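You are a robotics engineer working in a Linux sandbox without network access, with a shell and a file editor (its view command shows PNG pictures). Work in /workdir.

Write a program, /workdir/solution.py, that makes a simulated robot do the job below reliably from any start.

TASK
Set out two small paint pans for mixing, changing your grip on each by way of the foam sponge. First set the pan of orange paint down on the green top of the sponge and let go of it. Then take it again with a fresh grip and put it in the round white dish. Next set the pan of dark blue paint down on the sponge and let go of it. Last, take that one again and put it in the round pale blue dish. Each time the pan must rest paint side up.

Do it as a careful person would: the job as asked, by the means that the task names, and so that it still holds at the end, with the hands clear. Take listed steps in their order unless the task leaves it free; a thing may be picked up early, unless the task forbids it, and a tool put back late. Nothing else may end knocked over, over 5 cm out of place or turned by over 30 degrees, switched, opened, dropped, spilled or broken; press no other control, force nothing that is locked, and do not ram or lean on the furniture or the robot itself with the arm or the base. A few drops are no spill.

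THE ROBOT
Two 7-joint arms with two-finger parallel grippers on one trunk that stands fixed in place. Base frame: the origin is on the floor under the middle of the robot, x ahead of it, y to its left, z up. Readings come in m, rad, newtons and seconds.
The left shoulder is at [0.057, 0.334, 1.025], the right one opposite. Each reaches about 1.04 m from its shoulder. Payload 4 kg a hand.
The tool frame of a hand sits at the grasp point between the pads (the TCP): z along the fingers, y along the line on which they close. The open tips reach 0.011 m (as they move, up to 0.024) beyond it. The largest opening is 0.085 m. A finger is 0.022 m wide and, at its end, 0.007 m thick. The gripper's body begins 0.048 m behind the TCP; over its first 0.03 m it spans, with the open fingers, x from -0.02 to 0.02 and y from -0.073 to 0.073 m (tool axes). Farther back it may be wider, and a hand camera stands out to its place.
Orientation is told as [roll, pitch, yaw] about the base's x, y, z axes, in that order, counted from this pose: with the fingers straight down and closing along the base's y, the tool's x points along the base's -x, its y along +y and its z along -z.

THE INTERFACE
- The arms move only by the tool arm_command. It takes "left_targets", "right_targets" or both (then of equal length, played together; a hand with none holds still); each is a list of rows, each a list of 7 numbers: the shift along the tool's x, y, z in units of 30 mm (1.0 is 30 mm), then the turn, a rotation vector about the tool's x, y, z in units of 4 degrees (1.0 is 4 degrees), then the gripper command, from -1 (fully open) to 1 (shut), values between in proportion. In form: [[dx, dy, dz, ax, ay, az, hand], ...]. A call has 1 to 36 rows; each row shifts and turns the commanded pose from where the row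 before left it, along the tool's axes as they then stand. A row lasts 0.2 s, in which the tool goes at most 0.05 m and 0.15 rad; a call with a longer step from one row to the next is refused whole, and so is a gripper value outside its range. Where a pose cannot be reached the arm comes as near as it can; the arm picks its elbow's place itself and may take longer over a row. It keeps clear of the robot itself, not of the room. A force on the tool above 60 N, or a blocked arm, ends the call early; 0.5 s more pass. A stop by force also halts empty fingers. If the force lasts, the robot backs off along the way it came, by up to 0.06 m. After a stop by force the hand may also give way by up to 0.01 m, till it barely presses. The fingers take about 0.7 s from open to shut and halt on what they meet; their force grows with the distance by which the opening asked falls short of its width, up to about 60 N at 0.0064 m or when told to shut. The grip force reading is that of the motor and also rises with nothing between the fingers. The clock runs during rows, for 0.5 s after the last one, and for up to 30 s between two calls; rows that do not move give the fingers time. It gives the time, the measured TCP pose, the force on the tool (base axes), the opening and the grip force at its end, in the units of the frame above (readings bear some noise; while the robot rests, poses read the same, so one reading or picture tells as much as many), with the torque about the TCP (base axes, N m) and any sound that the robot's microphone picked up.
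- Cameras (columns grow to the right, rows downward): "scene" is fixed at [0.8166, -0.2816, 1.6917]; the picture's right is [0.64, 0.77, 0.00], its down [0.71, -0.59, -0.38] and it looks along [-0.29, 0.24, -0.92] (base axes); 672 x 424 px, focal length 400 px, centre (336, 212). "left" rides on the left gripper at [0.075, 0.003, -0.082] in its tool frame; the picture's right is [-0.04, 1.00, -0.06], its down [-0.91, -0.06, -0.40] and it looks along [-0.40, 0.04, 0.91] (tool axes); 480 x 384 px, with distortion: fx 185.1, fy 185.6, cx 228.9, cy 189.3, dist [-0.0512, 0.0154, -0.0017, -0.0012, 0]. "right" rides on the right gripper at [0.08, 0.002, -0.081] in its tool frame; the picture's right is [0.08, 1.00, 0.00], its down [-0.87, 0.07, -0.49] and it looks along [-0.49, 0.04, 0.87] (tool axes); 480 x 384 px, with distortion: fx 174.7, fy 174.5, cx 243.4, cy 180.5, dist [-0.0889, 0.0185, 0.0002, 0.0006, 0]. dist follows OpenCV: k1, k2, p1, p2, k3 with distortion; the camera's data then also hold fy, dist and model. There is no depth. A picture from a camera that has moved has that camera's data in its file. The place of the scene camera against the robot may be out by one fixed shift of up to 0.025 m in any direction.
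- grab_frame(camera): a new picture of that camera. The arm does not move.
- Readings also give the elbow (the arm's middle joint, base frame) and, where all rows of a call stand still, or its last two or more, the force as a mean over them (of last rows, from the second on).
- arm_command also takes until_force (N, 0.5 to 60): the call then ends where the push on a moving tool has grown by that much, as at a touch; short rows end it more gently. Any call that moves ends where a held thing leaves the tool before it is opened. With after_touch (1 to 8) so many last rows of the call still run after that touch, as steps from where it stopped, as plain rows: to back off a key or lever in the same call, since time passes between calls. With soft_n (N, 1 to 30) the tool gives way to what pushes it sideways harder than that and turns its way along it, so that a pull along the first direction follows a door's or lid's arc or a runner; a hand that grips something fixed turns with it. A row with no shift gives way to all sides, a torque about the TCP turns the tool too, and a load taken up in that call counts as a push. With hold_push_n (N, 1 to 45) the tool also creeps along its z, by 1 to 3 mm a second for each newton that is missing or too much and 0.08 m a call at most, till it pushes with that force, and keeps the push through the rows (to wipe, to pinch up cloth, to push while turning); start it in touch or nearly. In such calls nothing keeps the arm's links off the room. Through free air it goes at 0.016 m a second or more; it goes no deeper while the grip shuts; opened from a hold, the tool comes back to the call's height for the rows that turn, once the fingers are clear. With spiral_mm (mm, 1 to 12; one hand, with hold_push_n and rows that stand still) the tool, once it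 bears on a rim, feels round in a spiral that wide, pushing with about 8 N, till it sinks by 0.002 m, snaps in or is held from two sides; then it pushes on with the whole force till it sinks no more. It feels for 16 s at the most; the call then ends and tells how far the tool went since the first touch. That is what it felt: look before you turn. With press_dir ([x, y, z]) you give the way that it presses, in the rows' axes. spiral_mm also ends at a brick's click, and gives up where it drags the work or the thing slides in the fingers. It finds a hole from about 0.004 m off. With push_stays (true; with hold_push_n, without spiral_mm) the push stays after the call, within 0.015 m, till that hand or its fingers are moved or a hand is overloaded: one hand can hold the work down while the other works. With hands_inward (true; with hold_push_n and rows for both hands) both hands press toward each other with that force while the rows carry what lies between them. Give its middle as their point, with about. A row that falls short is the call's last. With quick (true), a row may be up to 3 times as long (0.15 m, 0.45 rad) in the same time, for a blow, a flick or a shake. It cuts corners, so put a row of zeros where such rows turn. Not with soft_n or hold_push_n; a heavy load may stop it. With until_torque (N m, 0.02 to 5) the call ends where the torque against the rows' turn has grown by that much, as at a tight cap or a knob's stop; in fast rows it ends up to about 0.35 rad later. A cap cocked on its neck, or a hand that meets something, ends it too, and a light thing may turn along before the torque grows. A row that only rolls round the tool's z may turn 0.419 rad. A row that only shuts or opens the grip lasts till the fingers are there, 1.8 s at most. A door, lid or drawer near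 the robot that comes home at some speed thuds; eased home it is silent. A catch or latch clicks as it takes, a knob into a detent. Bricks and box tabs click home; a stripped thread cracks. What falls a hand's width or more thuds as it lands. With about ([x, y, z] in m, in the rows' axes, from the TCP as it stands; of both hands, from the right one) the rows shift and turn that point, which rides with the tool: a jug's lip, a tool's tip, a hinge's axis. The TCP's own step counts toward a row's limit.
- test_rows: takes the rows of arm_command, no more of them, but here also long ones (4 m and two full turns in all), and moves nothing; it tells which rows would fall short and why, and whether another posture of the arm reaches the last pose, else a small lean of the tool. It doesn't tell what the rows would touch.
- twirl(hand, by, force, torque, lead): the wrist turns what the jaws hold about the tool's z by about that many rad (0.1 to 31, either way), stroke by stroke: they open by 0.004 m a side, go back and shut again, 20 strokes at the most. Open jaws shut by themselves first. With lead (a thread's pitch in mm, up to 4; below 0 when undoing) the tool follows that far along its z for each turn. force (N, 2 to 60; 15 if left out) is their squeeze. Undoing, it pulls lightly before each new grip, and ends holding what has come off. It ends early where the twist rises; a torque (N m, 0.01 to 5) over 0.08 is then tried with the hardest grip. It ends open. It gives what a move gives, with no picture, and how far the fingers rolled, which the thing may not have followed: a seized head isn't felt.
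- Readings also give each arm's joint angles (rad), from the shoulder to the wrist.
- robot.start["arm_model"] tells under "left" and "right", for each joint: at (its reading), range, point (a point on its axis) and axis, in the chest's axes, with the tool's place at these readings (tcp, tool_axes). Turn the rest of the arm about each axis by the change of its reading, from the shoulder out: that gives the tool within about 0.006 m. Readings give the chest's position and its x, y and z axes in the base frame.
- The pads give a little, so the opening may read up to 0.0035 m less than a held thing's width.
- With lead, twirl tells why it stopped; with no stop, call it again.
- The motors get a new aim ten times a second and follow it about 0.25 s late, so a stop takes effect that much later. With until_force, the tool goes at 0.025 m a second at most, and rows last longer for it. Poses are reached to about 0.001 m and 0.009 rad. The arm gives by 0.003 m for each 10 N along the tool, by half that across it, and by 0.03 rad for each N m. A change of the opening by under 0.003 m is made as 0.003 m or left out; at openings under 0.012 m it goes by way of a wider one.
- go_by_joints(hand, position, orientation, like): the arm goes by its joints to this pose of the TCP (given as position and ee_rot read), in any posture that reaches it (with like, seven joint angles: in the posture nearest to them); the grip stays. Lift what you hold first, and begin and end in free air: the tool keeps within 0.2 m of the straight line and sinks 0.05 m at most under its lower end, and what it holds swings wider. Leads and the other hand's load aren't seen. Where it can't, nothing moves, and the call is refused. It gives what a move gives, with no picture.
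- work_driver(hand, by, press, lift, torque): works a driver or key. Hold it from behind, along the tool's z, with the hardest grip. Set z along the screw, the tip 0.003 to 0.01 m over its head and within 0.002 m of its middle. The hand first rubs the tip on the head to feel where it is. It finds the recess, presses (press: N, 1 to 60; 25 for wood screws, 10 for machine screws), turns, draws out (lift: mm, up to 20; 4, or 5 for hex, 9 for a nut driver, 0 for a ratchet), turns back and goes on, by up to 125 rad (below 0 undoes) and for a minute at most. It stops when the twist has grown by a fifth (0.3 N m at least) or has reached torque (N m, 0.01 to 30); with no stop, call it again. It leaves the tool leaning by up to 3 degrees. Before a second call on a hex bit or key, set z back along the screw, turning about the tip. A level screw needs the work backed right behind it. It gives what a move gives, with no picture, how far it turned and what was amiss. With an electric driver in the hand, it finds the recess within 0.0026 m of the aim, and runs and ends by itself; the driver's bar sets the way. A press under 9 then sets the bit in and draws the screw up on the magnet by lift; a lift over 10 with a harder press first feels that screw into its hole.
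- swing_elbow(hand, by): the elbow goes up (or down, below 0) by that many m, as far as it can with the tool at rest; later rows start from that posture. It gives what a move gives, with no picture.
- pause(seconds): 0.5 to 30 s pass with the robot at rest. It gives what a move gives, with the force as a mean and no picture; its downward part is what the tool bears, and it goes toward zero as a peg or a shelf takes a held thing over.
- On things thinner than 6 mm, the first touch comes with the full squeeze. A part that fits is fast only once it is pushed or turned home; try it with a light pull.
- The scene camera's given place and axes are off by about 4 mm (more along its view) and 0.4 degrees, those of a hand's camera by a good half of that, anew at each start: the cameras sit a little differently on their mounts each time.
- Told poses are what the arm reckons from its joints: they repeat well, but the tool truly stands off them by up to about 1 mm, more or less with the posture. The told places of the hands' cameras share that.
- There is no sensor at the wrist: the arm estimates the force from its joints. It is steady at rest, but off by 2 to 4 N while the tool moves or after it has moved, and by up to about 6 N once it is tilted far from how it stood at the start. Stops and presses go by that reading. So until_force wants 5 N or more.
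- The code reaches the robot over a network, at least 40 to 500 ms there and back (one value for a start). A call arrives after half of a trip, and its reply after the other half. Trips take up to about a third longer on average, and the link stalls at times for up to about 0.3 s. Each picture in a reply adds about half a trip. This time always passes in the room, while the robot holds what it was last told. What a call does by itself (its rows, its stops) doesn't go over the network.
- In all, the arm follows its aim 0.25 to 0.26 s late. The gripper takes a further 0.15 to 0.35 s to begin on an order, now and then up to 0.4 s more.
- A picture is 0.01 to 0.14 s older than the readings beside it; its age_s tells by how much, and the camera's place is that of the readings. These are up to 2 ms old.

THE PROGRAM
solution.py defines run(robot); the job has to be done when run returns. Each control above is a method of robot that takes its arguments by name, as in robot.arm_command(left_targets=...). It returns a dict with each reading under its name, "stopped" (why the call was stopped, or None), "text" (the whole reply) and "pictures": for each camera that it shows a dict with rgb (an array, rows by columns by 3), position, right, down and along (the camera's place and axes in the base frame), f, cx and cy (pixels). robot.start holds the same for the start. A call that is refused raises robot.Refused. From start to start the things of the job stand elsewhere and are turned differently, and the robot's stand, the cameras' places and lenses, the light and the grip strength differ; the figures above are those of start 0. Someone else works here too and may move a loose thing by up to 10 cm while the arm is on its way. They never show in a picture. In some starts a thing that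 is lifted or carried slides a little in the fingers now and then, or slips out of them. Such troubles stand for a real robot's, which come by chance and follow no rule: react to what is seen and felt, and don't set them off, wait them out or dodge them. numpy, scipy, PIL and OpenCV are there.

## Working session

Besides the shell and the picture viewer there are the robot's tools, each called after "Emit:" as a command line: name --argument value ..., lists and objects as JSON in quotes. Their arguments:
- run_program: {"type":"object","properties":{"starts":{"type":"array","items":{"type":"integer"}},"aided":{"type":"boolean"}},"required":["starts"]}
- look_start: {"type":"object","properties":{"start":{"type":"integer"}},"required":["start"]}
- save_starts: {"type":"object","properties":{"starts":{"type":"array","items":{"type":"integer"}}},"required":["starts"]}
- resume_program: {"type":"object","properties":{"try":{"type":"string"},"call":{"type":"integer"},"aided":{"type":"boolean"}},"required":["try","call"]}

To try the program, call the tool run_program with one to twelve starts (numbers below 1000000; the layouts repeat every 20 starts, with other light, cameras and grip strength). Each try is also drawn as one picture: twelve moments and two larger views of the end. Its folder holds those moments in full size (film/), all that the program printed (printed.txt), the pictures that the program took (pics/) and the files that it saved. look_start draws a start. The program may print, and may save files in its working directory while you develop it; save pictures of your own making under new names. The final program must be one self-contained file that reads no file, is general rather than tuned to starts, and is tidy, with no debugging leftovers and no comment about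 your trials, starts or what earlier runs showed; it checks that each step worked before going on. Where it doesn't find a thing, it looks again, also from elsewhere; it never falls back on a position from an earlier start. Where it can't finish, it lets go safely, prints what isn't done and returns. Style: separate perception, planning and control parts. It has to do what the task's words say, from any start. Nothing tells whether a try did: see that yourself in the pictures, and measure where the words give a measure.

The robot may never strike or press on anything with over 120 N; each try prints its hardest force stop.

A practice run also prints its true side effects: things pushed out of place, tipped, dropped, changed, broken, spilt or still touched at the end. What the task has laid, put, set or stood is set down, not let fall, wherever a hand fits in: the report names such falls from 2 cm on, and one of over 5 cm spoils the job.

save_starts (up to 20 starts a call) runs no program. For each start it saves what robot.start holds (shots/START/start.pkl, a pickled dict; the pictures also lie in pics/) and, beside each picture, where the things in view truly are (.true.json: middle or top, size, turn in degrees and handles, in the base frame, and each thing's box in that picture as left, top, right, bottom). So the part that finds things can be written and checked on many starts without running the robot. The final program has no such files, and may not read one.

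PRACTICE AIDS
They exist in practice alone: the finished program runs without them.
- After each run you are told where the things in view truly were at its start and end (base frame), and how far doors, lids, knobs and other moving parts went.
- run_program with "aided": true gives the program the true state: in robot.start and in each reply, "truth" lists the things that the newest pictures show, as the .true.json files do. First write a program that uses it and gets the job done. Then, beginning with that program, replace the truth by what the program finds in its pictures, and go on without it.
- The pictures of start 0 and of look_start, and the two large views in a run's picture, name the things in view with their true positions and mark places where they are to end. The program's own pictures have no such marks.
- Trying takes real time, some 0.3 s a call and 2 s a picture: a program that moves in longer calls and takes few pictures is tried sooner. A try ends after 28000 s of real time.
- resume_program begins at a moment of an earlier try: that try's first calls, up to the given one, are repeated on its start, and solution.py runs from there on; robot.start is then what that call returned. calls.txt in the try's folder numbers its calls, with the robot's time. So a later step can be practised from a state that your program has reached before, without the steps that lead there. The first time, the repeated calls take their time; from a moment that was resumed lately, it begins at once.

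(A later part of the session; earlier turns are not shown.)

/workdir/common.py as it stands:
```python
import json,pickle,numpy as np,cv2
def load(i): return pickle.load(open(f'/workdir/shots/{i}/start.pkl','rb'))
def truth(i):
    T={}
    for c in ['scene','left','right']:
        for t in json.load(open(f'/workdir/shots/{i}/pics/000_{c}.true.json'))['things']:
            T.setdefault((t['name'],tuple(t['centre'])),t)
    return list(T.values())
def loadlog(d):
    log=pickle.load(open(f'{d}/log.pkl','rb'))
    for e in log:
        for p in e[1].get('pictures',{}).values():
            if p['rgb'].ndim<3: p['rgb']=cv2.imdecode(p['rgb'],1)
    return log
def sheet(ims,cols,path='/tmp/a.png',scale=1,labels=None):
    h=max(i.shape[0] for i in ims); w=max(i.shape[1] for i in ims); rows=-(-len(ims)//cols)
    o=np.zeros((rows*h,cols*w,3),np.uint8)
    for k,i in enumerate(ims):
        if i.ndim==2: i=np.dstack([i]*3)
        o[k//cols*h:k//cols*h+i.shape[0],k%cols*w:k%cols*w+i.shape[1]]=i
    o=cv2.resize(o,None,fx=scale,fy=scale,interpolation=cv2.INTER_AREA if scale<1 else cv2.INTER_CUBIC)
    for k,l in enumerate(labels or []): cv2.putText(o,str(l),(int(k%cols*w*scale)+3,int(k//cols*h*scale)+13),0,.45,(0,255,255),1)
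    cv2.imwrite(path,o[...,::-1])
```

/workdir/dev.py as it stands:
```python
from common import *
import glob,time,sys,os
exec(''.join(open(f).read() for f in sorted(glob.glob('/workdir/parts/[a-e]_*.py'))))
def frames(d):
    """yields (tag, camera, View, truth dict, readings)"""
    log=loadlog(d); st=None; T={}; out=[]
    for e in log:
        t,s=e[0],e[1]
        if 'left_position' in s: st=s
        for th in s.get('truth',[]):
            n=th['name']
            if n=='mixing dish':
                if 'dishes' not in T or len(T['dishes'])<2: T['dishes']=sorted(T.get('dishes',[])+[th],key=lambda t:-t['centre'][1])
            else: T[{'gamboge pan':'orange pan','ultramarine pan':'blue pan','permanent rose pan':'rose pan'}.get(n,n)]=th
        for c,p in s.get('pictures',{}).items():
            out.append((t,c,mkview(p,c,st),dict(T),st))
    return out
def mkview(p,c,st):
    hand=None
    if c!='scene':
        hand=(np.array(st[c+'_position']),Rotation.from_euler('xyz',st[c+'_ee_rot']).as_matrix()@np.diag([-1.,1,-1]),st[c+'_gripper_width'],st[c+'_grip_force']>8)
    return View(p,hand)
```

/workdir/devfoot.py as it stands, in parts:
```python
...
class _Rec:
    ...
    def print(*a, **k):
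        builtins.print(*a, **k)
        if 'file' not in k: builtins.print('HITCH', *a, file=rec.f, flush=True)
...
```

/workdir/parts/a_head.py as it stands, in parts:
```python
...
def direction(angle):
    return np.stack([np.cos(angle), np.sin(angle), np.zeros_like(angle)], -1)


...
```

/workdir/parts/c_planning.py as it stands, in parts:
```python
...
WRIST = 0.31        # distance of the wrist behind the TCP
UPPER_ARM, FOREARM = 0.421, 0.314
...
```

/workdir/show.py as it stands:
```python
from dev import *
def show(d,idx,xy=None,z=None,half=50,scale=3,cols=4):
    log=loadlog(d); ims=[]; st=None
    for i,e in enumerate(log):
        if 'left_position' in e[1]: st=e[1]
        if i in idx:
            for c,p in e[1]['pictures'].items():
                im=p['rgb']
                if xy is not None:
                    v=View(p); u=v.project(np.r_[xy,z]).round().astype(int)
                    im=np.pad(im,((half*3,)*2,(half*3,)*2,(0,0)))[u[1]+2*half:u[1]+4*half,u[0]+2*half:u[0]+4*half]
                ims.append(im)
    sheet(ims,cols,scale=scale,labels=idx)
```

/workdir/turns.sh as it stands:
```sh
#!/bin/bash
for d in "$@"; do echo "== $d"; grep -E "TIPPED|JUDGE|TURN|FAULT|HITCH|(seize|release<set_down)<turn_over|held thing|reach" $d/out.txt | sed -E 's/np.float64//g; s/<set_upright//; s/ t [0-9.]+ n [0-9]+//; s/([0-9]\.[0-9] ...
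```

Emit:
run_program --starts '[34,36,37]' --aided true

```text
start 34: the program ran to its end; ended at 450 s after 278 calls; force stops 0; side effects: none; picture: runs/016_start34/film.png
truly, at the start (base frame, m): gamboge pan middle [0.641, 0.138, 0.722], turned 34.0 degrees; sponge middle [0.707, 0.022, 0.734]; mixing dish middle [0.606, -0.062, 0.729], turned 18.0 degrees; ultramarine pan middle [0.731, 0.269, 0.722], turned 99.0 degrees; mixing dish middle [0.66, -0.327, 0.729], turned 71.0 degrees; permanent rose pan middle [0.74, 0.183, 0.722], turned -53.0 degrees; brush pot middle [0.748, 0.421, 0.77], turned -79.0 degrees; paint drawer middle [0.759, -0.247, 0.63], slid to 0.0 (shut 0.0, open 0.317)
truly, at the end (base frame, m): gamboge pan middle [0.611, -0.062, 0.726], turned 45.0 degrees; sponge middle [0.707, 0.023, 0.734]; mixing dish middle [0.609, -0.061, 0.729], turned 18.0 degrees; ultramarine pan middle [0.709, 0.083, 0.722], turned 91.0 degrees; mixing dish middle [0.66, -0.327, 0.729], turned 71.0 degrees; brush pot middle [0.748, 0.421, 0.77], turned -79.0 degrees
truly, parts that move: paint drawer slides from 0 (shut) to 317 (open) mm: 0 at the start, 0 to 0 on the way, 0 at the end; brush drawer slides from 0 (shut) to 317 (open) mm: 0 at the start, 0 to 0 on the way, 0 at the end; paint tin lid turns from 0 (shut) to 180 (open) degrees: -0 at the start, -0 to -0 on the way, -0 at the end; round paintbrush bristles turns from 0 (shut) to 55 (open) degrees: 0 at the start, 0 to 0 on the way, 0 at the end; black paintbrush bristles turns from 0 (shut) to 55 (open) degrees: 0 at the start, 0 to 0 on the way, 0 at the end; small paintbrush bristles turns from 0 (shut) to 55 (open) degrees: 0 at the start, 0 to 0 on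 the way, 0 at the end
FAULT: dish
Bringing the orange pan to the white dish: rig
FAULT: dish
Bringing the orange pan to the white dish: rig
Bringing the blue pan to the sponge: the blue pan lies otherwise than it was seen
Bringing the blue pan to the sponge: stopped in row 15 (left hand): the held thing left the tool; the commanded pose is now the measured one
Bringing the blue pan to the sponge: the blue pan is not where it was seen
Bringing the blue pan to the sponge: the blue pan is not where it was seen
Bringing the blue pan to the sponge: the blue pan is not where it was seen
Bringing the blue pan to the sponge: the blue pan is not where it was seen
Bringing the blue pan to the sponge: the blue pan is not where it was seen
Bringing the blue pan to the sponge: the blue pan is not where it was seen
Bringing the blue pan to the sponge: the blue pan is not where it was seen
Bringing the blue pan to the sponge: the blue pan is not where it was seen
Bringing the blue pan to the sponge: the blue pan is not where it was seen
Bringing the blue pan to the sponge: the blue pan is not where it was seen
Bringing the blue pan to the sponge: the blue pan is not where it was seen
Bringing the blue pan to the sponge: the blue pan is not where it was seen
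Bringing the blue pan to the sponge: the blue pan is not where it was seen
Bringing the blue pan to the sponge: the blue pan is not where it was seen
Stopped: the blue pan did not get to the sponge in 16 attempts
Not done: setting the blue pan down on the sponge
Not done: setting the blue pan down on the blue dish

start 36: the program ran to its end; ended at 849 s after 376 calls; force stops 0; side effects: pan gamboge tipped; dish broken; picture: runs/016_start36/film.png
truly, at the start (base frame, m): gamboge pan middle [0.621, 0.252, 0.703], turned 166.0 degrees; sponge middle [0.664, 0.168, 0.714]; mixing dish middle [0.647, 0.008, 0.71], turned 94.0 degrees; ultramarine pan middle [0.714, 0.402, 0.703], turned -28.0 degrees; mixing dish middle [0.748, -0.129, 0.71], turned 1.0 degrees; permanent rose pan middle [0.778, 0.264, 0.703], turned 1.0 degrees; brush drawer middle [0.756, 0.45, 0.614], slid to 0.0 (shut 0.0, open 0.307)
truly, at the end (base frame, m): 
truly, parts that move: brush drawer slides from 0 (shut) to 307 (open) mm: 0 at the start, 0 to 0 on the way, 0 at the end; round paintbrush bristles turns from 0 (shut) to 55 (open) degrees: 0 at the start, 0 to 0 on the way, 0 at the end; paint tin lid turns from 0 (shut) to 180 (open) degrees: -0 at the start, -0 to -0 on the way, -0 at the end; paint drawer slides from 0 (shut) to 307 (open) mm: 0 at the start, 0 to 0 on the way, 0 at the end; black paintbrush bristles turns from 0 (shut) to 55 (open) degrees: 0 at the start, 0 to 0 on the way, 0 at the end
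FAULT: dish
Bringing the orange pan to the white dish: rig
FAULT: dish
Bringing the orange pan to the white dish: rig
Bringing the orange pan to the white dish: the left hand fell short of its pose
Bringing the orange pan to the white dish: the left hand fell short of its pose
FAULT: dish
Bringing the orange pan to the white dish: rig
FAULT: dish
Bringing the orange pan to the white dish: rig
FAULT: dish
Bringing the orange pan to the white dish: rig
FAULT: dish
Bringing the orange pan to the white dish: rig
Bringing the orange pan to the white dish: the left hand met something on its way down
Bringing the orange pan to the white dish: the fingers did not get the orange pan
Bringing the orange pan to the white dish: the left hand met something on its way down
Bringing the orange pan to the white dish: the left hand met something on its way down
Bringing the orange pan to the white dish: the fingers did not get the orange pan
Bringing the orange pan to the white dish: the orange pan is not where it was seen
Bringing the orange pan to the white dish: the orange pan is not where it was seen
Bringing the orange pan to the white dish: no camera gets safely over the place
Stopped: the orange pan did not get to the white dish in 16 attempts
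Not done: setting the orange pan down on the white dish
Not done: setting the blue pan down on the sponge
Not done: setting the blue pan down on the blue dish

start 37: the program ran to its end; ended at 518 s after 287 calls; force stops 0; side effects: none; picture: runs/016_start37/film.png
truly, at the start (base frame, m): gamboge pan middle [0.642, 0.265, 0.737], turned 73.0 degrees; sponge middle [0.658, 0.055, 0.748]; mixing dish middle [0.76, -0.203, 0.744], turned 179.0 degrees; ultramarine pan middle [0.775, 0.272, 0.737], turned 48.0 degrees; mixing dish middle [0.623, -0.253, 0.744], turned -164.0 degrees; paint drawer middle [0.777, -0.26, 0.644], slid to 0.0 (shut 0.0, open 0.318); black paintbrush middle [0.919, -0.183, 0.736], turned -9.0 degrees; permanent rose pan middle [0.79, 0.166, 0.737], turned -41.0 degrees; mixing palette middle [0.942, -0.334, 0.739], turned -88.0 degrees; small paintbrush middle [0.951, -0.167, 0.736], turned -9.0 degrees
truly, at the end (base frame, m): gamboge pan middle [0.759, -0.197, 0.741], turned -75.0 degrees; sponge middle [0.658, 0.055, 0.748]; mixing dish middle [0.758, -0.198, 0.744], turned -180.0 degrees; ultramarine pan middle [0.611, -0.245, 0.741], turned 105.0 degrees; mixing dish middle [0.612, -0.245, 0.744], turned -166.0 degrees
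truly, parts that move: paint drawer slides from 0 (shut) to 318 (open) mm: 0 at the start, 0 to 0 on the way, 0 at the end; brush drawer slides from 0 (shut) to 318 (open) mm: 0 at the start, 0 to 0 on the way, 0 at the end; round paintbrush bristles turns from 0 (shut) to 55 (open) degrees: 0 at the start, 0 to 0 on the way, 0 at the end; paint tin lid turns from 0 (shut) to 180 (open) degrees: -0 at the start, -0 to -0 on the way, -0 at the end; black paintbrush bristles turns from 0 (shut) to 55 (open) degrees: 0 at the start, 0 to 0 on the way, 0 at the end; small paintbrush bristles turns from 0 (shut) to 55 (open) degrees: 0 at the start, 0 to 0 on the way, 0 at the end
FAULT: dish
Bringing the orange pan to the white dish: rig
Bringing the orange pan to the white dish: the fingers did not get the orange pan
FAULT: dish
Bringing the orange pan to the white dish: rig
FAULT: dish
Bringing the blue pan to the blue dish: rig
FAULT: dish
Bringing the blue pan to the blue dish: rig
FAULT: dish
Bringing the blue pan to the blue dish: rig
FAULT: dish
Bringing the blue pan to the blue dish: rig
```

```bash
cd /workdir && sed -n '/held thing left/,$p' runs/016_start34/out.txt | sed -n '1,44p' | cut -c1-200 | grep -v "track .* dish"; ./turns.sh runs/016_start36 runs/016_start37
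```

```text
108 travel<carry_to<carry l t 201.2 n 16 [0.707 0.058 0.785] h1 l22 F2 w 0.0136 gf0 row 15 (left hand): the held thing left the   [('ultr', [0.709, 0.083, 0.722], 91.0, 0)]
HITCH Bringing the blue pan to the sponge: stopped in row 15 (left hand): the held thing left the tool; the commanded pose is now the measured one
109 draw_back<let_go l t 202.8 n 4 [0.685 0.058 0.844] h1 l22 F1 w 0.0136 gf0   
110 pic spot<find left
     track sponge [0.7109, 0.0239, 0.7483, 2.3202, 0.0839, 0.0549]
     track blue pan [0.7106, 0.0838, 0.7273, 0.0324, 0.0261, 0.0158]
111 pic spot<find scene
PLAN ('blue pan', 'sponge') ('left', 'endwise', [-88.0, -45.0, 8.0], 0.022)
112 travel<approach<take l t 207.9 n 15 [0.71  0.099 0.846] h-88 l8 F3 w 0.0488 gf0   
113 pic aim<take left
     track blue pan [0.7094, 0.0817, 0.7273, 0.0029, 0.0259, 0.0154]
114 take l t 209.9 n 4 [0.71  0.083 0.772] h-90 l8 F2 w 0.0488 gf0   
115 pic aim<take left
     track blue pan [0.7089, 0.0812, 0.7273, 0.0112, 0.0268, 0.0162]
116 straddle<take l t 211.4 n 1 [0.709 0.083 0.766] h-90 l8 F2 w 0.0488 gf0   
117 straddle<take l t 217.1 n 34 [0.709 0.083 0.74 ] h-89 l8 F2 w 0.0483 gf0 row 25 (left hand): the force on the tool ch  
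118 straddle<take l t 219.2 n 14 [0.709 0.083 0.74 ] h-89 l8 F2 w 0.0483 gf0 row 6 (left hand): the force on the tool cha  
     table 0.7178
119 straddle<take l t 220.1 n 1 [0.708 0.083 0.746] h-89 l8 F2 w 0.0488 gf0   
120 pic aim<take left
     track blue pan False
HITCH Bringing the blue pan to the sponge: the blue pan is not where it was seen
121 draw_back<let_go l t 222.3 n 5 [0.708 0.097 0.843] h-89 l8 F1 w 0.0483 gf0   
122 pic spot<find left
     track sponge [0.7074, 0.0221, 0.7481, 2.3246, 0.0868, 0.0588]
     track blue pan [0.709, 0.082, 0.7271, 0.0266, 0.0259, 0.0155]
123 pic spot<find scene
PLAN ('blue pan', 'sponge') ('left', 'endwise', [-88.0, -45.0, 8.0], 0.022)
124 travel<approach<take l t 224.8 n 3 [0.709 0.097 0.844] h-88 l8 F2 w 0.0488 gf0   
125 pic aim<take left
     track blue pan [0.7093, 0.082, 0.7271, -0.0149, 0.026, 0.0155]
126 take l t 227.7 n 4 [0.71  0.083 0.772] h-91 l8 F2 w 0.0488 gf0   
127 pic aim<take left
     track blue pan [0.7089, 0.0815, 0.7271, 0.001, 0.0271, 0.0166]
128 straddle<take l t 229.1 n 1 [0.709 0.083 0.767] h-90 l8 F2 w 0.0488 gf0   
129 straddle<take l t 234.7 n 35 [0.71  0.084 0.74 ] h-90 l8 F4 w 0.0488 gf0 row 24 (left hand): the force on the tool ch  
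130 straddle<take l t 236.5 n 14 [0.71  0.084 0.74 ] h-90 l8 F3 w 0.0488 gf0 row 6 (left hand): the force on the tool cha  
     table 0.7180
== runs/016_start36
HITCH FAULT: dish
HITCH Bringing the orange pan to the white dish: rig
HITCH FAULT: dish
HITCH Bringing the orange pan to the white dish: rig
     TIPPED orange pan [0.6509, 0.0162, 0.7226, 0.9163, 0.03, 0.0093]
JUDGE ([(2.4870)], 0.6)
TURN left sides 0.019 ([0.651, 0.016, 0.705], [-128.0, -25.0]) ([0.66, 0.26, 0.701], [0.0, -25.0])
81 seize<turn_over l [0.648 0.012 0.731] h-127 l-25 F2 w 0.0088 gf22   [('gamb', [0.648, 0.013, 0.711], -33.0, 90)]
84 turn_over l [0.665 0.261 0.768] h-0 l-24 F3 w 0.0084 gf22  ['left hand out of reach, approached as far as the arm can: row 1 (row 1: joint 4, 6 at its end (1 is at the shoulder); short by
HITCH Bringing the orange pan to the white dish: the left hand fell short of its pose
     TIPPED orange pan [0.6505, 0.0168, 0.7226, 0.9163, 0.03, 0.0093]
JUDGE ([(2.4870)], 0.6)
TURN left sides 0.019 ([0.651, 0.017, 0.705], [-128.0, -25.0]) ([0.66, 0.26, 0.701], [0.0, -25.0])
113 seize<turn_over l [0.647 0.013 0.732] h-127 l-25 F3 w 0.0088 gf23   [('gamb', [0.647, 0.013, 0.711], -176.0, 90)]
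116 turn_over l [0.664 0.261 0.767] h-0 l-24 F1 w 0.0084 gf23  ['left hand out of reach, approached as far as the arm can: row 1 (row 1: joint 4, 6 at its end (1 is at the shoulder); short b
HITCH Bringing the orange pan to the white dish: the left hand fell short of its pose
     TIPPED orange pan [0.6495, 0.016, 0.7226, 0.9163, 0.03, 0.0093]
JUDGE ([(2.4870)], 0.6)
TURN left sides 0.015 ([0.649, 0.016, 0.705], [-128.0, -15.0]) ([0.66, 0.26, 0.701], [0.0, -15.0])
145 seize<turn_over l [0.647 0.013 0.731] h-127 l-15 F1 w 0.0084 gf22   [('gamb', [0.648, 0.014, 0.711], -33.0, 90)]
152 release<set_down<turn_over l [0.663 0.26  0.727] h-0 l-15 F1 w 0.0204 gf0   [('gamb', [0.662, 0.26, 0.708], 90.0, 90)]
153 draw_back<release<set_down<turn_over l [0.688 0.26  0.825] h-0 l-15 F2 w 0.0204 gf0   
     TIPPED orange pan [0.6632, 0.2633, 0.7181, 3.145, 0.0281, 0.0094]
JUDGE ([(-1.5673)], 0.6)
TURN left endwise 0.022 ([0.663, 0.26, 0.701], [-90.0, -32.0]) ([0.66, 0.26, 0.701], [-90.0, 58.0])
166 seize<turn_over l [0.663 0.253 0.727] h-90 l-32 F1 w 0.028 gf18   [('gamb', [0.663, 0.26, 0.708], 15.0, 90)]
173 release<set_down<turn_over l [0.66  0.272 0.721] h-90 l58 F2 w 0.04 gf0   [('gamb', [0.66, 0.253, 0.703], -90.0, 0)]
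174 draw_back<release<set_down<turn_over l [0.66  0.357 0.821] h-90 l58 F2 w 0.04 gf0   
HITCH FAULT: dish
HITCH Bringing the orange pan to the white dish: rig
HITCH FAULT: dish
HITCH Bringing the orange pan to the white dish: rig
HITCH FAULT: dish
HITCH Bringing the orange pan to the white dish: rig
HITCH FAULT: dish
HITCH Bringing the orange pan to the white dish: rig
     TIPPED orange pan [0.6443, 0.0511, 0.7128, 0.6545, 0.03, 0.019]
     TIPPED orange pan [0.6439, 0.0513, 0.7128, 0.6545, 0.03, 0.019]
JUDGE (array([ 2.2252 , -0.9162]), 0.25)
TURN left endwise 0.012 ([0.642, 0.054, 0.705], [128.0, -32.0]) ([0.66, 0.26, 0.7], [-90.0, 58.0])
HITCH Bringing the orange pan to the white dish: the left hand met something on its way down
     TIPPED orange pan [0.6431, 0.0416, 0.7128, 0.3927, 0.03, 0.019]
     TIPPED orange pan [0.6432, 0.0432, 0.7128, 0.3927, 0.03, 0.019]
JUDGE (array([ 1.9634, -1.1780]), 0.25)
TURN left endwise 0.012 ([0.642, 0.046, 0.705], [113.0, -32.0]) ([0.66, 0.26, 0.7], [-90.0, 58.0])
288 seize<turn_over l [0.64  0.052 0.737] h112 l-32 F2 w 0.0265 gf0   [('gamb', [0.632, 0.029, 0.707], 89.0, 180)]
289 seize<turn_over l [0.64  0.052 0.736] h112 l-32 F2 w 0.0232 gf0   [('gamb', [0.631, 0.028, 0.707], 90.0, 180)]
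290 seize<turn_over l [0.64  0.052 0.736] h112 l-32 F2 w 0.0204 gf0   [('gamb', [0.629, 0.028, 0.707], 87.0, 180)]
HITCH Bringing the orange pan to the white dish: the fingers did not get the orange pan
     TIPPED orange pan [0.6322, 0.0318, 0.7128, 3.0107, 0.03, 0.019]
JUDGE (array([-1.7016,  1.4398]), 0.25)
TURN left endwise 0.012 ([0.633, 0.035, 0.705], [-98.0, 53.0]) ([0.66, 0.26, 0.7], [-90.0, -32.0])
HITCH Bringing the orange pan to the white dish: the left hand met something on its way down
     TIPPED orange pan [0.6295, 0.0298, 0.7128, 3.0107, 0.03, 0.019]
JUDGE (array([-1.7016,  1.4398]), 0.25)
TURN left endwise 0.012 ([0.63, 0.033, 0.705], [-98.0, 53.0]) ([0.66, 0.26, 0.7], [-90.0, -32.0])
HITCH Bringing the orange pan to the white dish: the left hand met something on its way down
     TIPPED orange pan [0.6338, 0.0335, 0.7128, 3.0107, 0.03, 0.019]
JUDGE (array([-1.7016,  1.4398]), 0.25)
TURN left endwise 0.012 ([0.634, 0.036, 0.705], [82.0, -32.0]) ([0.66, 0.26, 0.7], [-90.0, 58.0])
341 seize<turn_over l [0.634 0.043 0.735] h83 l-32 F1 w 0.0265 gf0   [('gamb', [0.617, 0.025, 0.707], 65.0, 180)]
342 seize<turn_over l [0.634 0.043 0.735] h83 l-32 F1 w 0.0237 gf0   [('gamb', [0.615, 0.025, 0.707], 65.0, 180)]
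343 seize<turn_over l [0.634 0.043 0.735] h83 l-32 F1 w 0.0204 gf0   [('gamb', [0.614, 0.025, 0.707], 64.0, 180)]
HITCH Bringing the orange pan to the white dish: the fingers did not get the orange pan
HITCH Bringing the orange pan to the white dish: the orange pan is not where it was seen
     TIPPED orange pan False
HITCH Bringing the orange pan to the white dish: the orange pan is not where it was seen
HITCH Bringing the orange pan to the white dish: no camera gets safely over the place
HITCH Stopped: the orange pan did not get to the white dish in 16 attempts
HITCH Not done: setting the orange pan down on the white dish
HITCH Not done: setting the blue pan down on the sponge
HITCH Not done: setting the blue pan down on the blue dish
== runs/016_start37
HITCH FAULT: dish
HITCH Bringing the orange pan to the white dish: rig
     TIPPED orange pan [0.7641, -0.1895, 0.7464, 0.2618, 0.03, 0.019]
JUDGE (array([ 1.8325, -1.3089]), 0.25)
TURN right sides 0.012 ([0.764, -0.19, 0.739], [15.0, 25.0]) ([0.66, -0.1, 0.734], [15.0, 25.0])
57 seize<turn_over r [ 0.758 -0.19   0.765] h15 l25 F1 w 0.0188 gf20   [('gamb', [0.765, -0.188, 0.741], 108.0, 180)]
64 release<set_down<turn_over r [ 0.656 -0.101  0.762] h15 l25 F0 w 0.0307 gf0   
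65 draw_back<release<set_down<turn_over r [ 0.616 -0.113  0.859] h15 l25 F1 w 0.0307 gf0   
     TIPPED orange pan [0.6646, -0.0982, 0.7419, 0.3035, 0.0298, 0.0188]
JUDGE (array([ 1.8743, -1.2672]), 0.25)
TURN left endwise 0.022 ([0.664, -0.095, 0.734], [107.0, -32.0]) ([0.66, 0.14, 0.734], [-105.0, 58.0])
75 seize<turn_over l [ 0.662 -0.089  0.761] h107 l-32 F4 w 0.0264 gf0   
76 seize<turn_over l [ 0.662 -0.089  0.761] h107 l-32 F4 w 0.0232 gf0   
77 seize<turn_over l [ 0.662 -0.089  0.761] h107 l-32 F4 w 0.0203 gf0   
HITCH Bringing the orange pan to the white dish: the fingers did not get the orange pan
     TIPPED orange pan [0.6292, -0.0215, 0.7416, 0.3459, 0.0298, 0.0191]
JUDGE (array([ 1.9167, -1.2248]), 0.25)
TURN right endwise 0.022 ([0.63, -0.024, 0.734], [110.0, 60.0]) ([0.66, -0.1, 0.734], [105.0, -30.0])
96 seize<turn_over r [ 0.634 -0.036  0.756] h110 l60 F5 w 0.0287 gf13   [('gamb', [0.629, -0.02, 0.737], 110.0, 180)]
103 release<set_down<turn_over r [ 0.658 -0.094  0.758] h105 l-30 F1 w 0.0412 gf0   [('gamb', [0.663, -0.113, 0.741], 105.0, 90)]
104 draw_back<release<set_down<turn_over r [ 0.645 -0.046  0.859] h105 l-30 F1 w 0.0412 gf0   
     TIPPED orange pan [0.6649, -0.1113, 0.7516, 0.2841, 0.0293, 0.011]
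     TIPPED orange pan [0.6649, -0.1117, 0.7516, 0.2574, 0.0297, 0.0103]
JUDGE ([(-1.3133)], 0.6)
TURN right endwise 0.022 ([0.666, -0.115, 0.734], [105.0, 53.0]) ([0.66, -0.1, 0.734], [105.0, -32.0])
119 seize<turn_over r [ 0.668 -0.125  0.758] h105 l53 F3 w 0.0287 gf19   [('gamb', [0.665, -0.112, 0.741], -50.0, 90)]
126 release<set_down<turn_over r [ 0.658 -0.093  0.758] h105 l-32 F1 w 0.0412 gf0   [('gamb', [0.663, -0.11, 0.737], -72.0, 0)]
127 draw_back<release<set_down<turn_over r [ 0.645 -0.043  0.859] h105 l-32 F3 w 0.0412 gf0   
HITCH FAULT: dish
HITCH Bringing the orange pan to the white dish: rig
HITCH FAULT: dish
HITCH Bringing the blue pan to the blue dish: rig
HITCH FAULT: dish
HITCH Bringing the blue pan to the blue dish: rig
HITCH FAULT: dish
HITCH Bringing the blue pan to the blue dish: rig
HITCH FAULT: dish
HITCH Bringing the blue pan to the blue dish: rig
```

```bash
cd /workdir && sed -n '/^343 /,$p' runs/016_start36/out.txt | cut -c1-230 | grep -v "track .*False" | head -30; grep -n -B3 "TIPPED orange pan \[0.6439\|TIPPED orange pan \[0.6432\|TIPPED orange pan \[0.6338" runs/016_start36/out.txt | grep "pic"; python3 -c "
from show import *
show('runs/016_start34',[113,115,120],xy=(.709,.083),z=.727,half=50,scale=3.5)
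"
```

```text
343 seize<turn_over<set_upright l t 739.6 n 1 [0.634 0.043 0.735] h83 l-32 F1 w 0.0204 gf0   [('gamb', [0.614, 0.025, 0.707], 64.0, 180)]
HITCH Bringing the orange pan to the white dish: the fingers did not get the orange pan
344 draw_back<let_go l t 741.4 n 6 [0.641 0.091 0.825] h83 l-32 F2 w 0.0204 gf0   
345 pic spot<find left
     track sponge [0.6619, 0.1743, 0.7302, 0.3927, 0.0888, 0.0603]
     track blue dish [0.7439, -0.1226, 0.722, 0.0, 0.0846, 0.0845]
346 pic spot<find scene
347 pic spot<find right
348 survey<find l t 747.5 n 16 [0.617 0.259 1.005] h-0 l15 F2 w 0.0848 gf0   
348 survey<find r t 747.5 n 16 [ 0.617 -0.26   1.005] h-0 l15 F2 w 0.0853 gf0   
349 pic survey<find left
350 pic survey<find right
351 pic survey<find scene
SURVEY 0.6990 {'orange pan': False, 'blue pan': True, 'rose pan': True} {'rose pan': [0.7785, 0.2695], 'orange pan': [0.6308, 0.0185], 'sponge': [0.6643, 0.1714], 'blue pan': [0.7135, 0.4084]}
352 survey<find l t 765.5 n 7 [0.498 0.171 1.004] h-0 l12 F1 w 0.0848 gf0   
352 survey<find r t 765.5 n 7 [ 0.497 -0.171  1.004] h0 l12 F3 w 0.0853 gf0   
353 pic survey<find left
354 pic survey<find right
355 pic survey<find scene
SURVEY 0.6990 {'orange pan': True, 'blue pan': True, 'rose pan': True} {'rose pan': [0.7773, 0.2697], 'blue pan': [0.7135, 0.4086], 'white dish': [0.751, -0.3497], 'blue dish': [0.7489, -0.1243], 'sponge': [0.6654, 0.1725], 'orang
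PLAN ('orange pan', 'white dish') ('right', 'sides', [-9.0, -45.0, 30.0], 0.022)
356 travel<park<approach<take l t 788.4 n 8 [0.497 0.44  1.006] h-0 l15 F1 w 0.0848 gf0   
357 travel<approach<take r t 792.8 n 19 [ 0.768 -0.516  0.826] h-9 l30 F1 w 0.0392 gf0   
358 pic aim<take right
HITCH Bringing the orange pan to the white dish: the orange pan is not where it was seen
359 pic spot<find right
360 pic spot<find scene
     track sponge [0.6632, 0.1733, 0.7296, 0.3866, 0.0851, 0.0573]
     track white dish [0.7506, -0.3496, 0.722, 0.0, 0.0865, 0.0845]
     track blue dish [0.7457, -0.1237, 0.722, 0.0, 0.0849, 0.0845]
388-261 pic look_at<set_upright right
425-281 pic look_at<set_upright left
524-334 pic look_at<set_upright left
```

View /tmp/a.png

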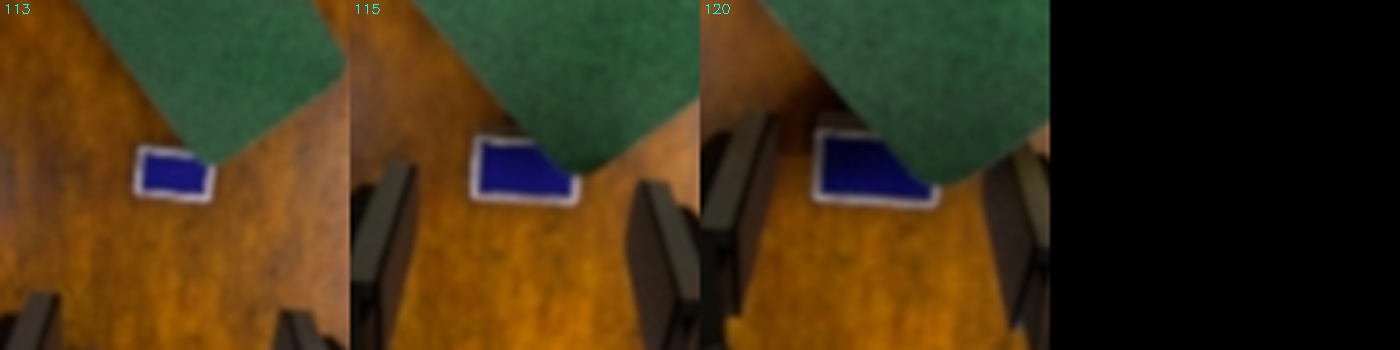

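```bash
cd /workdir && python3 - <<'E'
from show import *
d='runs/016_start36'
show(d,[261,281,334,345,346],cols=3,scale=.8)
log=loadlog(d)
last=None
for i,e in enumerate(log):
    if i<250: continue
    r=[(t['name'][:4],t['centre'],t['tilt']) for t in e[1].get('truth',[]) if t['name'] in('mixing dish','gamboge pan') and abs(t['centre'][1]+.129)>.002]
    if r and r!=last: print(i,e[0][:20],e[1].get('left_position'),e[1].get('left_ft_force'),r); last=r
print(log[344][1]['text'][:700])
E
```

```text
250 pic spot<find right None None [('gamb', [0.646, 0.048, 0.707], 180), ('mixi', [0.657, 0.034, 0.71], 0)]
266 straddle<turn_over<s [0.6386, 0.0585, 0.7449] [-0.2, 1.6, 1.3] [('gamb', [0.646, 0.049, 0.707], 180), ('mixi', [0.657, 0.034, 0.71], 0)]
267 straddle<turn_over<s [0.6384, 0.0583, 0.7391] [-0.9, 0.7, 0.9] [('gamb', [0.644, 0.044, 0.71], 154), ('mixi', [0.652, 0.031, 0.72], 26)]
268 straddle<turn_over<s [0.6386, 0.0588, 0.7382] [-0.5, 0.8, 1.0] [('gamb', [0.642, 0.044, 0.709], 166), ('mixi', [0.65, 0.028, 0.716], 14)]
269 draw_back<let_go [0.6104, 0.0957, 0.8257] [-0.1, 1.6, -0.3] [('gamb', [0.64, 0.039, 0.707], 180), ('mixi', [0.646, 0.023, 0.71], 0)]
285 straddle<turn_over<s [0.6402, 0.0529, 0.7336] [-0.2, 2.3, 1.7] [('gamb', [0.639, 0.036, 0.709], 162), ('mixi', [0.637, 0.021, 0.717], 18)]
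286 straddle<turn_over<s [0.6395, 0.053, 0.7323] [-0.6, 1.2, 1.2] [('gamb', [0.639, 0.034, 0.709], 165), ('mixi', [0.636, 0.019, 0.716], 15)]
287 straddle<turn_over<s [0.6396, 0.0513, 0.7365] [-1.4, 0.5, 0.6] [('gamb', [0.638, 0.033, 0.707], 180), ('mixi', [0.635, 0.018, 0.71], 0)]
288 seize<turn_over<set_ [0.6397, 0.0515, 0.7366] [-1.7, 1.1, 1.2] [('gamb', [0.632, 0.029, 0.707], 180), ('mixi', [0.629, 0.013, 0.71], 0)]
289 seize<turn_over<set_ [0.6396, 0.0515, 0.7365] [-1.8, 0.9, 0.4] [('gamb', [0.631, 0.028, 0.707], 180), ('mixi', [0.627, 0.012, 0.71], 0)]
290 seize<turn_over<set_ [0.6397, 0.0515, 0.7365] [-1.8, 1.0, 0.7] [('gamb', [0.629, 0.028, 0.707], 180), ('mixi', [0.625, 0.012, 0.71], 0)]
305 straddle<turn_over<s [0.6344, 0.0447, 0.7396] [-1.2, 1.9, 2.0] [('gamb', [0.628, 0.026, 0.709], 171), ('mixi', [0.624, 0.011, 0.714], 9)]
306 straddle<turn_over<s [0.6346, 0.0458, 0.7377] [-0.5, 0.3, 2.4] [('gamb', [0.627, 0.026, 0.71], 158), ('mixi', [0.623, 0.012, 0.718], 22)]
307 straddle<turn_over<s [0.6345, 0.0455, 0.7363] [0.3, 2.0, 2.1] [('gamb', [0.625, 0.027, 0.71], 154), ('mixi', [0.622, 0.013, 0.72], 26)]
308 draw_back<let_go [0.6433, 0.113, 0.8218] [0.0, 1.2, 0.8] [('gamb', [0.626, 0.027, 0.707], 180), ('mixi', [0.622, 0.012, 0.71], 0)]
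322 straddle<turn_over<s [0.6317, 0.042, 0.7349] [-0.4, 1.9, 1.7] [('gamb', [0.631, 0.029, 0.707], 180), ('mixi', [0.628, 0.014, 0.71], 0)]
323 straddle<turn_over<s [0.6313, 0.0429, 0.7347] [-0.6, 0.3, 1.4] [('gamb', [0.631, 0.03, 0.707], 180), ('mixi', [0.628, 0.015, 0.71], 0)]
338 straddle<turn_over<s [0.6358, 0.043, 0.7322] [-0.7, -1.2, 0.9] [('gamb', [0.625, 0.029, 0.71], 160), ('mixi', [0.617, 0.016, 0.718], 19)]
339 straddle<turn_over<s [0.6358, 0.0434, 0.7308] [-0.2, 0.1, -0.2] [('gamb', [0.624, 0.026, 0.707], 180), ('mixi', [0.613, 0.016, 0.71], 0)]
341 seize<turn_over<set_ [0.6342, 0.043, 0.7353] [-0.3, 1.0, 0.5] [('gamb', [0.617, 0.025, 0.707], 180), ('mixi', [0.606, 0.015, 0.71], 0)]
342 seize<turn_over<set_ [0.6341, 0.043, 0.7352] [-0.2, 0.9, 0.3] [('gamb', [0.615, 0.025, 0.707], 180), ('mixi', [0.604, 0.015, 0.71], 0)]
343 seize<turn_over<set_ [0.6342, 0.0429, 0.7353] [-0.3, 0.8, 0.3] [('gamb', [0.614, 0.025, 0.707], 180), ('mixi', [0.602, 0.015, 0.71], 0)]
355 pic survey<find scen None None [('mixi', [8.897, -5.179, -60.009], 178)]
t: 741.4
left_position: [0.6411, 0.0906, 0.8251]
left_ee_rot: [-0.002, -0.56, -1.698]
left_ft_force: [-1.2, 0.8, -1.6]
left_torque: [-0.09, -0.16, 0.02]
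left_gripper_width: 0.0204
left_grip_force: 0.1
left_joint angles: [0.19, 0.969, 0.14, 1.199, -0.763, 1.129, -1.161]
left_elbow: [0.4019, 0.2689, 1.262]
right_position: [0.4978, -0.44, 1.0044]
right_ee_rot: [-0.003, 0.26, -3.136]
right_ft_force: [-0.4, 0.0, -2.4]
right_torque: [0.35, 0.01, 0.22]
right_gripper_width: 0.0853
right_grip_force: 0.0
right_joint angles: [-0.168, 0.213, 0.169, 1.794, -0.157, 0.897, 0.417]
right_elbow: [0.1479, -0.3502, 1.4358]
left joints allow a turn about the tool's z of: [5.236, -2.094]
chest position: [0.0001, 
```

View /tmp/a.png

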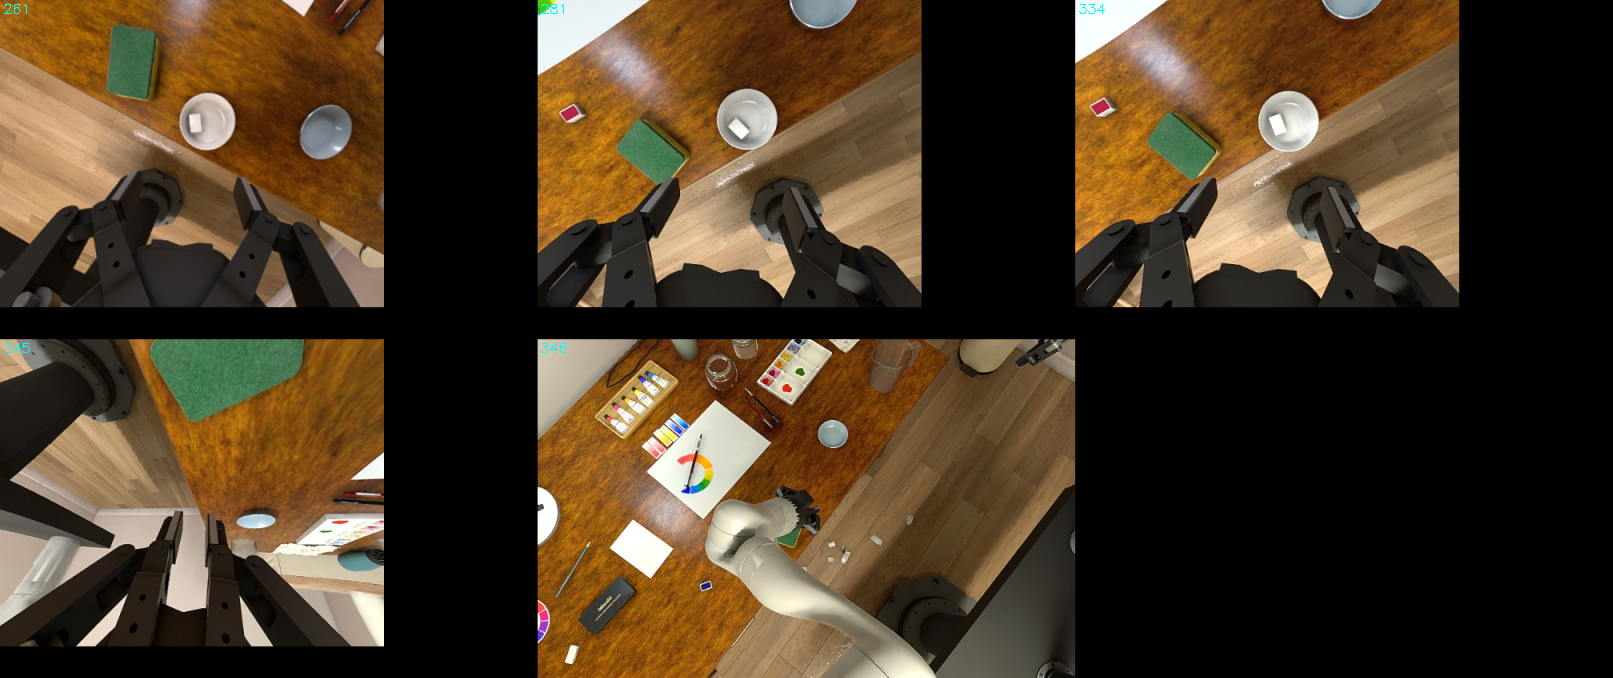

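```bash
cd /workdir && sed -n '/^65 /,/^78 /p' runs/016_start37/out.txt | cut -c1-210 | grep -v "track"; python3 - <<'E'
from dev import *
log=loadlog('runs/016_start36'); print(log[0][1]['arm_model']['left']['range'])
sh=np.add(log[0][1]['arm_model']['left']['point'][1],log[0][1]['chest position'])
for i in (81,83,84,152,166):
    s=log[i][1]; ax=Rotation.from_euler('xyz',s['left_ee_rot']).as_matrix()@np.diag([-1.,1,-1]); w=np.array(s['left_position'])-WRIST*ax[:,2]-sh
    reach=np.linalg.norm(w); out=w/reach; side=direction(np.arctan2(out[1],out[0])+np.pi/2); c=(reach**2+FOREARM**2-UPPER_ARM**2)/(2*reach*FOREARM)
    f=c*out+np.sqrt(max(1-c*c,0))*np.cross(side,out)
    print(i,s['left_joint angles'],round(reach,3),np.arccos(f@ax[:,2]))
print([l for l in log[84][1]['text'].split('\n') if 'reach' in l])
E
```

```text
65 draw_back<release<set_down<turn_over<set_upright r t 131.9 n 6 [ 0.616 -0.113  0.859] h15 l25 F1 w 0.0307 gf0   
66 travel<approach<look_at<set_upright r t 133.5 n 2 [ 0.608 -0.112  0.858] h15 l15 F1 w 0.0853 gf0   
67 pic look_at<set_upright right
     TIPPED orange pan [0.6646, -0.0982, 0.7419, 0.3035, 0.0298, 0.0188]
JUDGE (array([ 1.87432126, -1.26727139]), 0.25)
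TURN left endwise 0.022 ([0.664, -0.095, 0.734], [107.0, -32.0]) ([0.66, 0.14, 0.734], [-105.0, 58.0])
68 travel<park<approach<turn_over<set_upright r t 137.3 n 12 [ 0.498 -0.441  1.039] h0 l15 F1 w 0.0853 gf0   
69 travel<approach<turn_over<set_upright l t 142.5 n 22 [ 0.645 -0.038  0.86 ] h107 l-32 F4 w 0.0525 gf0   
70 turn_over<set_upright l t 144.2 n 5 [ 0.662 -0.09   0.8  ] h108 l-32 F4 w 0.0525 gf0   [('gamb', [0.639, -0.049, 0.737], 110.0, 180)]
71 straddle<turn_over<set_upright l t 145.2 n 2 [ 0.662 -0.089  0.782] h107 l-32 F3 w 0.0525 gf0   
72 straddle<turn_over<set_upright l t 151.1 n 34 [ 0.662 -0.088  0.755] h108 l-32 F4 w 0.0525 gf0 row 26 (left hand): the force on the tool ch  
73 straddle<turn_over<set_upright l t 152.6 n 14 [ 0.662 -0.088  0.755] h108 l-32 F3 w 0.0525 gf0 row 5 (left hand): the force on the tool cha  
     table 0.7323
74 straddle<turn_over<set_upright l t 153.5 n 1 [ 0.661 -0.09   0.761] h107 l-32 F3 w 0.0525 gf0   
75 seize<turn_over<set_upright l t 154.9 n 1 [ 0.662 -0.089  0.761] h107 l-32 F4 w 0.0264 gf0   
76 seize<turn_over<set_upright l t 156.2 n 1 [ 0.662 -0.089  0.761] h107 l-32 F4 w 0.0232 gf0   
77 seize<turn_over<set_upright l t 157.5 n 1 [ 0.662 -0.089  0.761] h107 l-32 F4 w 0.0203 gf0   
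HITCH Bringing the orange pan to the white dish: the fingers did not get the orange pan
78 draw_back<let_go l t 159.3 n 6 [ 0.646 -0.04   0.858] h107 l-32 F4 w 0.0203 gf0   
[[-3.05433, 3.05433], [-2.19911, 2.19911], [-3.05433, 3.05433], [0.03491, 2.53073], [-3.05433, 3.05433], [-2.04204, 2.04204], [-3.05433, 3.05433]]
81 [0.63, 1.21, -0.159, 0.916, 0.651, 1.129, 1.213] 0.661 1.0954936555944226
83 [0.129, 1.52, 1.632, 0.045, -1.669, 2.046, -0.093] 0.734 1.954709521843908
84 [0.131, 1.52, 1.63, 0.045, -1.667, 2.046, -0.093] 0.733 1.9451349619657137
152 [0.382, 1.367, 0.991, 0.777, -0.934, 1.583, 0.257] 0.683 1.3875505199345755
166 [0.719, 1.353, 0.937, 0.998, -0.408, 1.206, 1.438] 0.651 1.2374205720632492
['left hand out of reach, approached as far as the arm can: row 1 (row 1: joint 4, 6 at its end (1 is at the shoulder); short by 0.01 m and 0.017 rad)']
```

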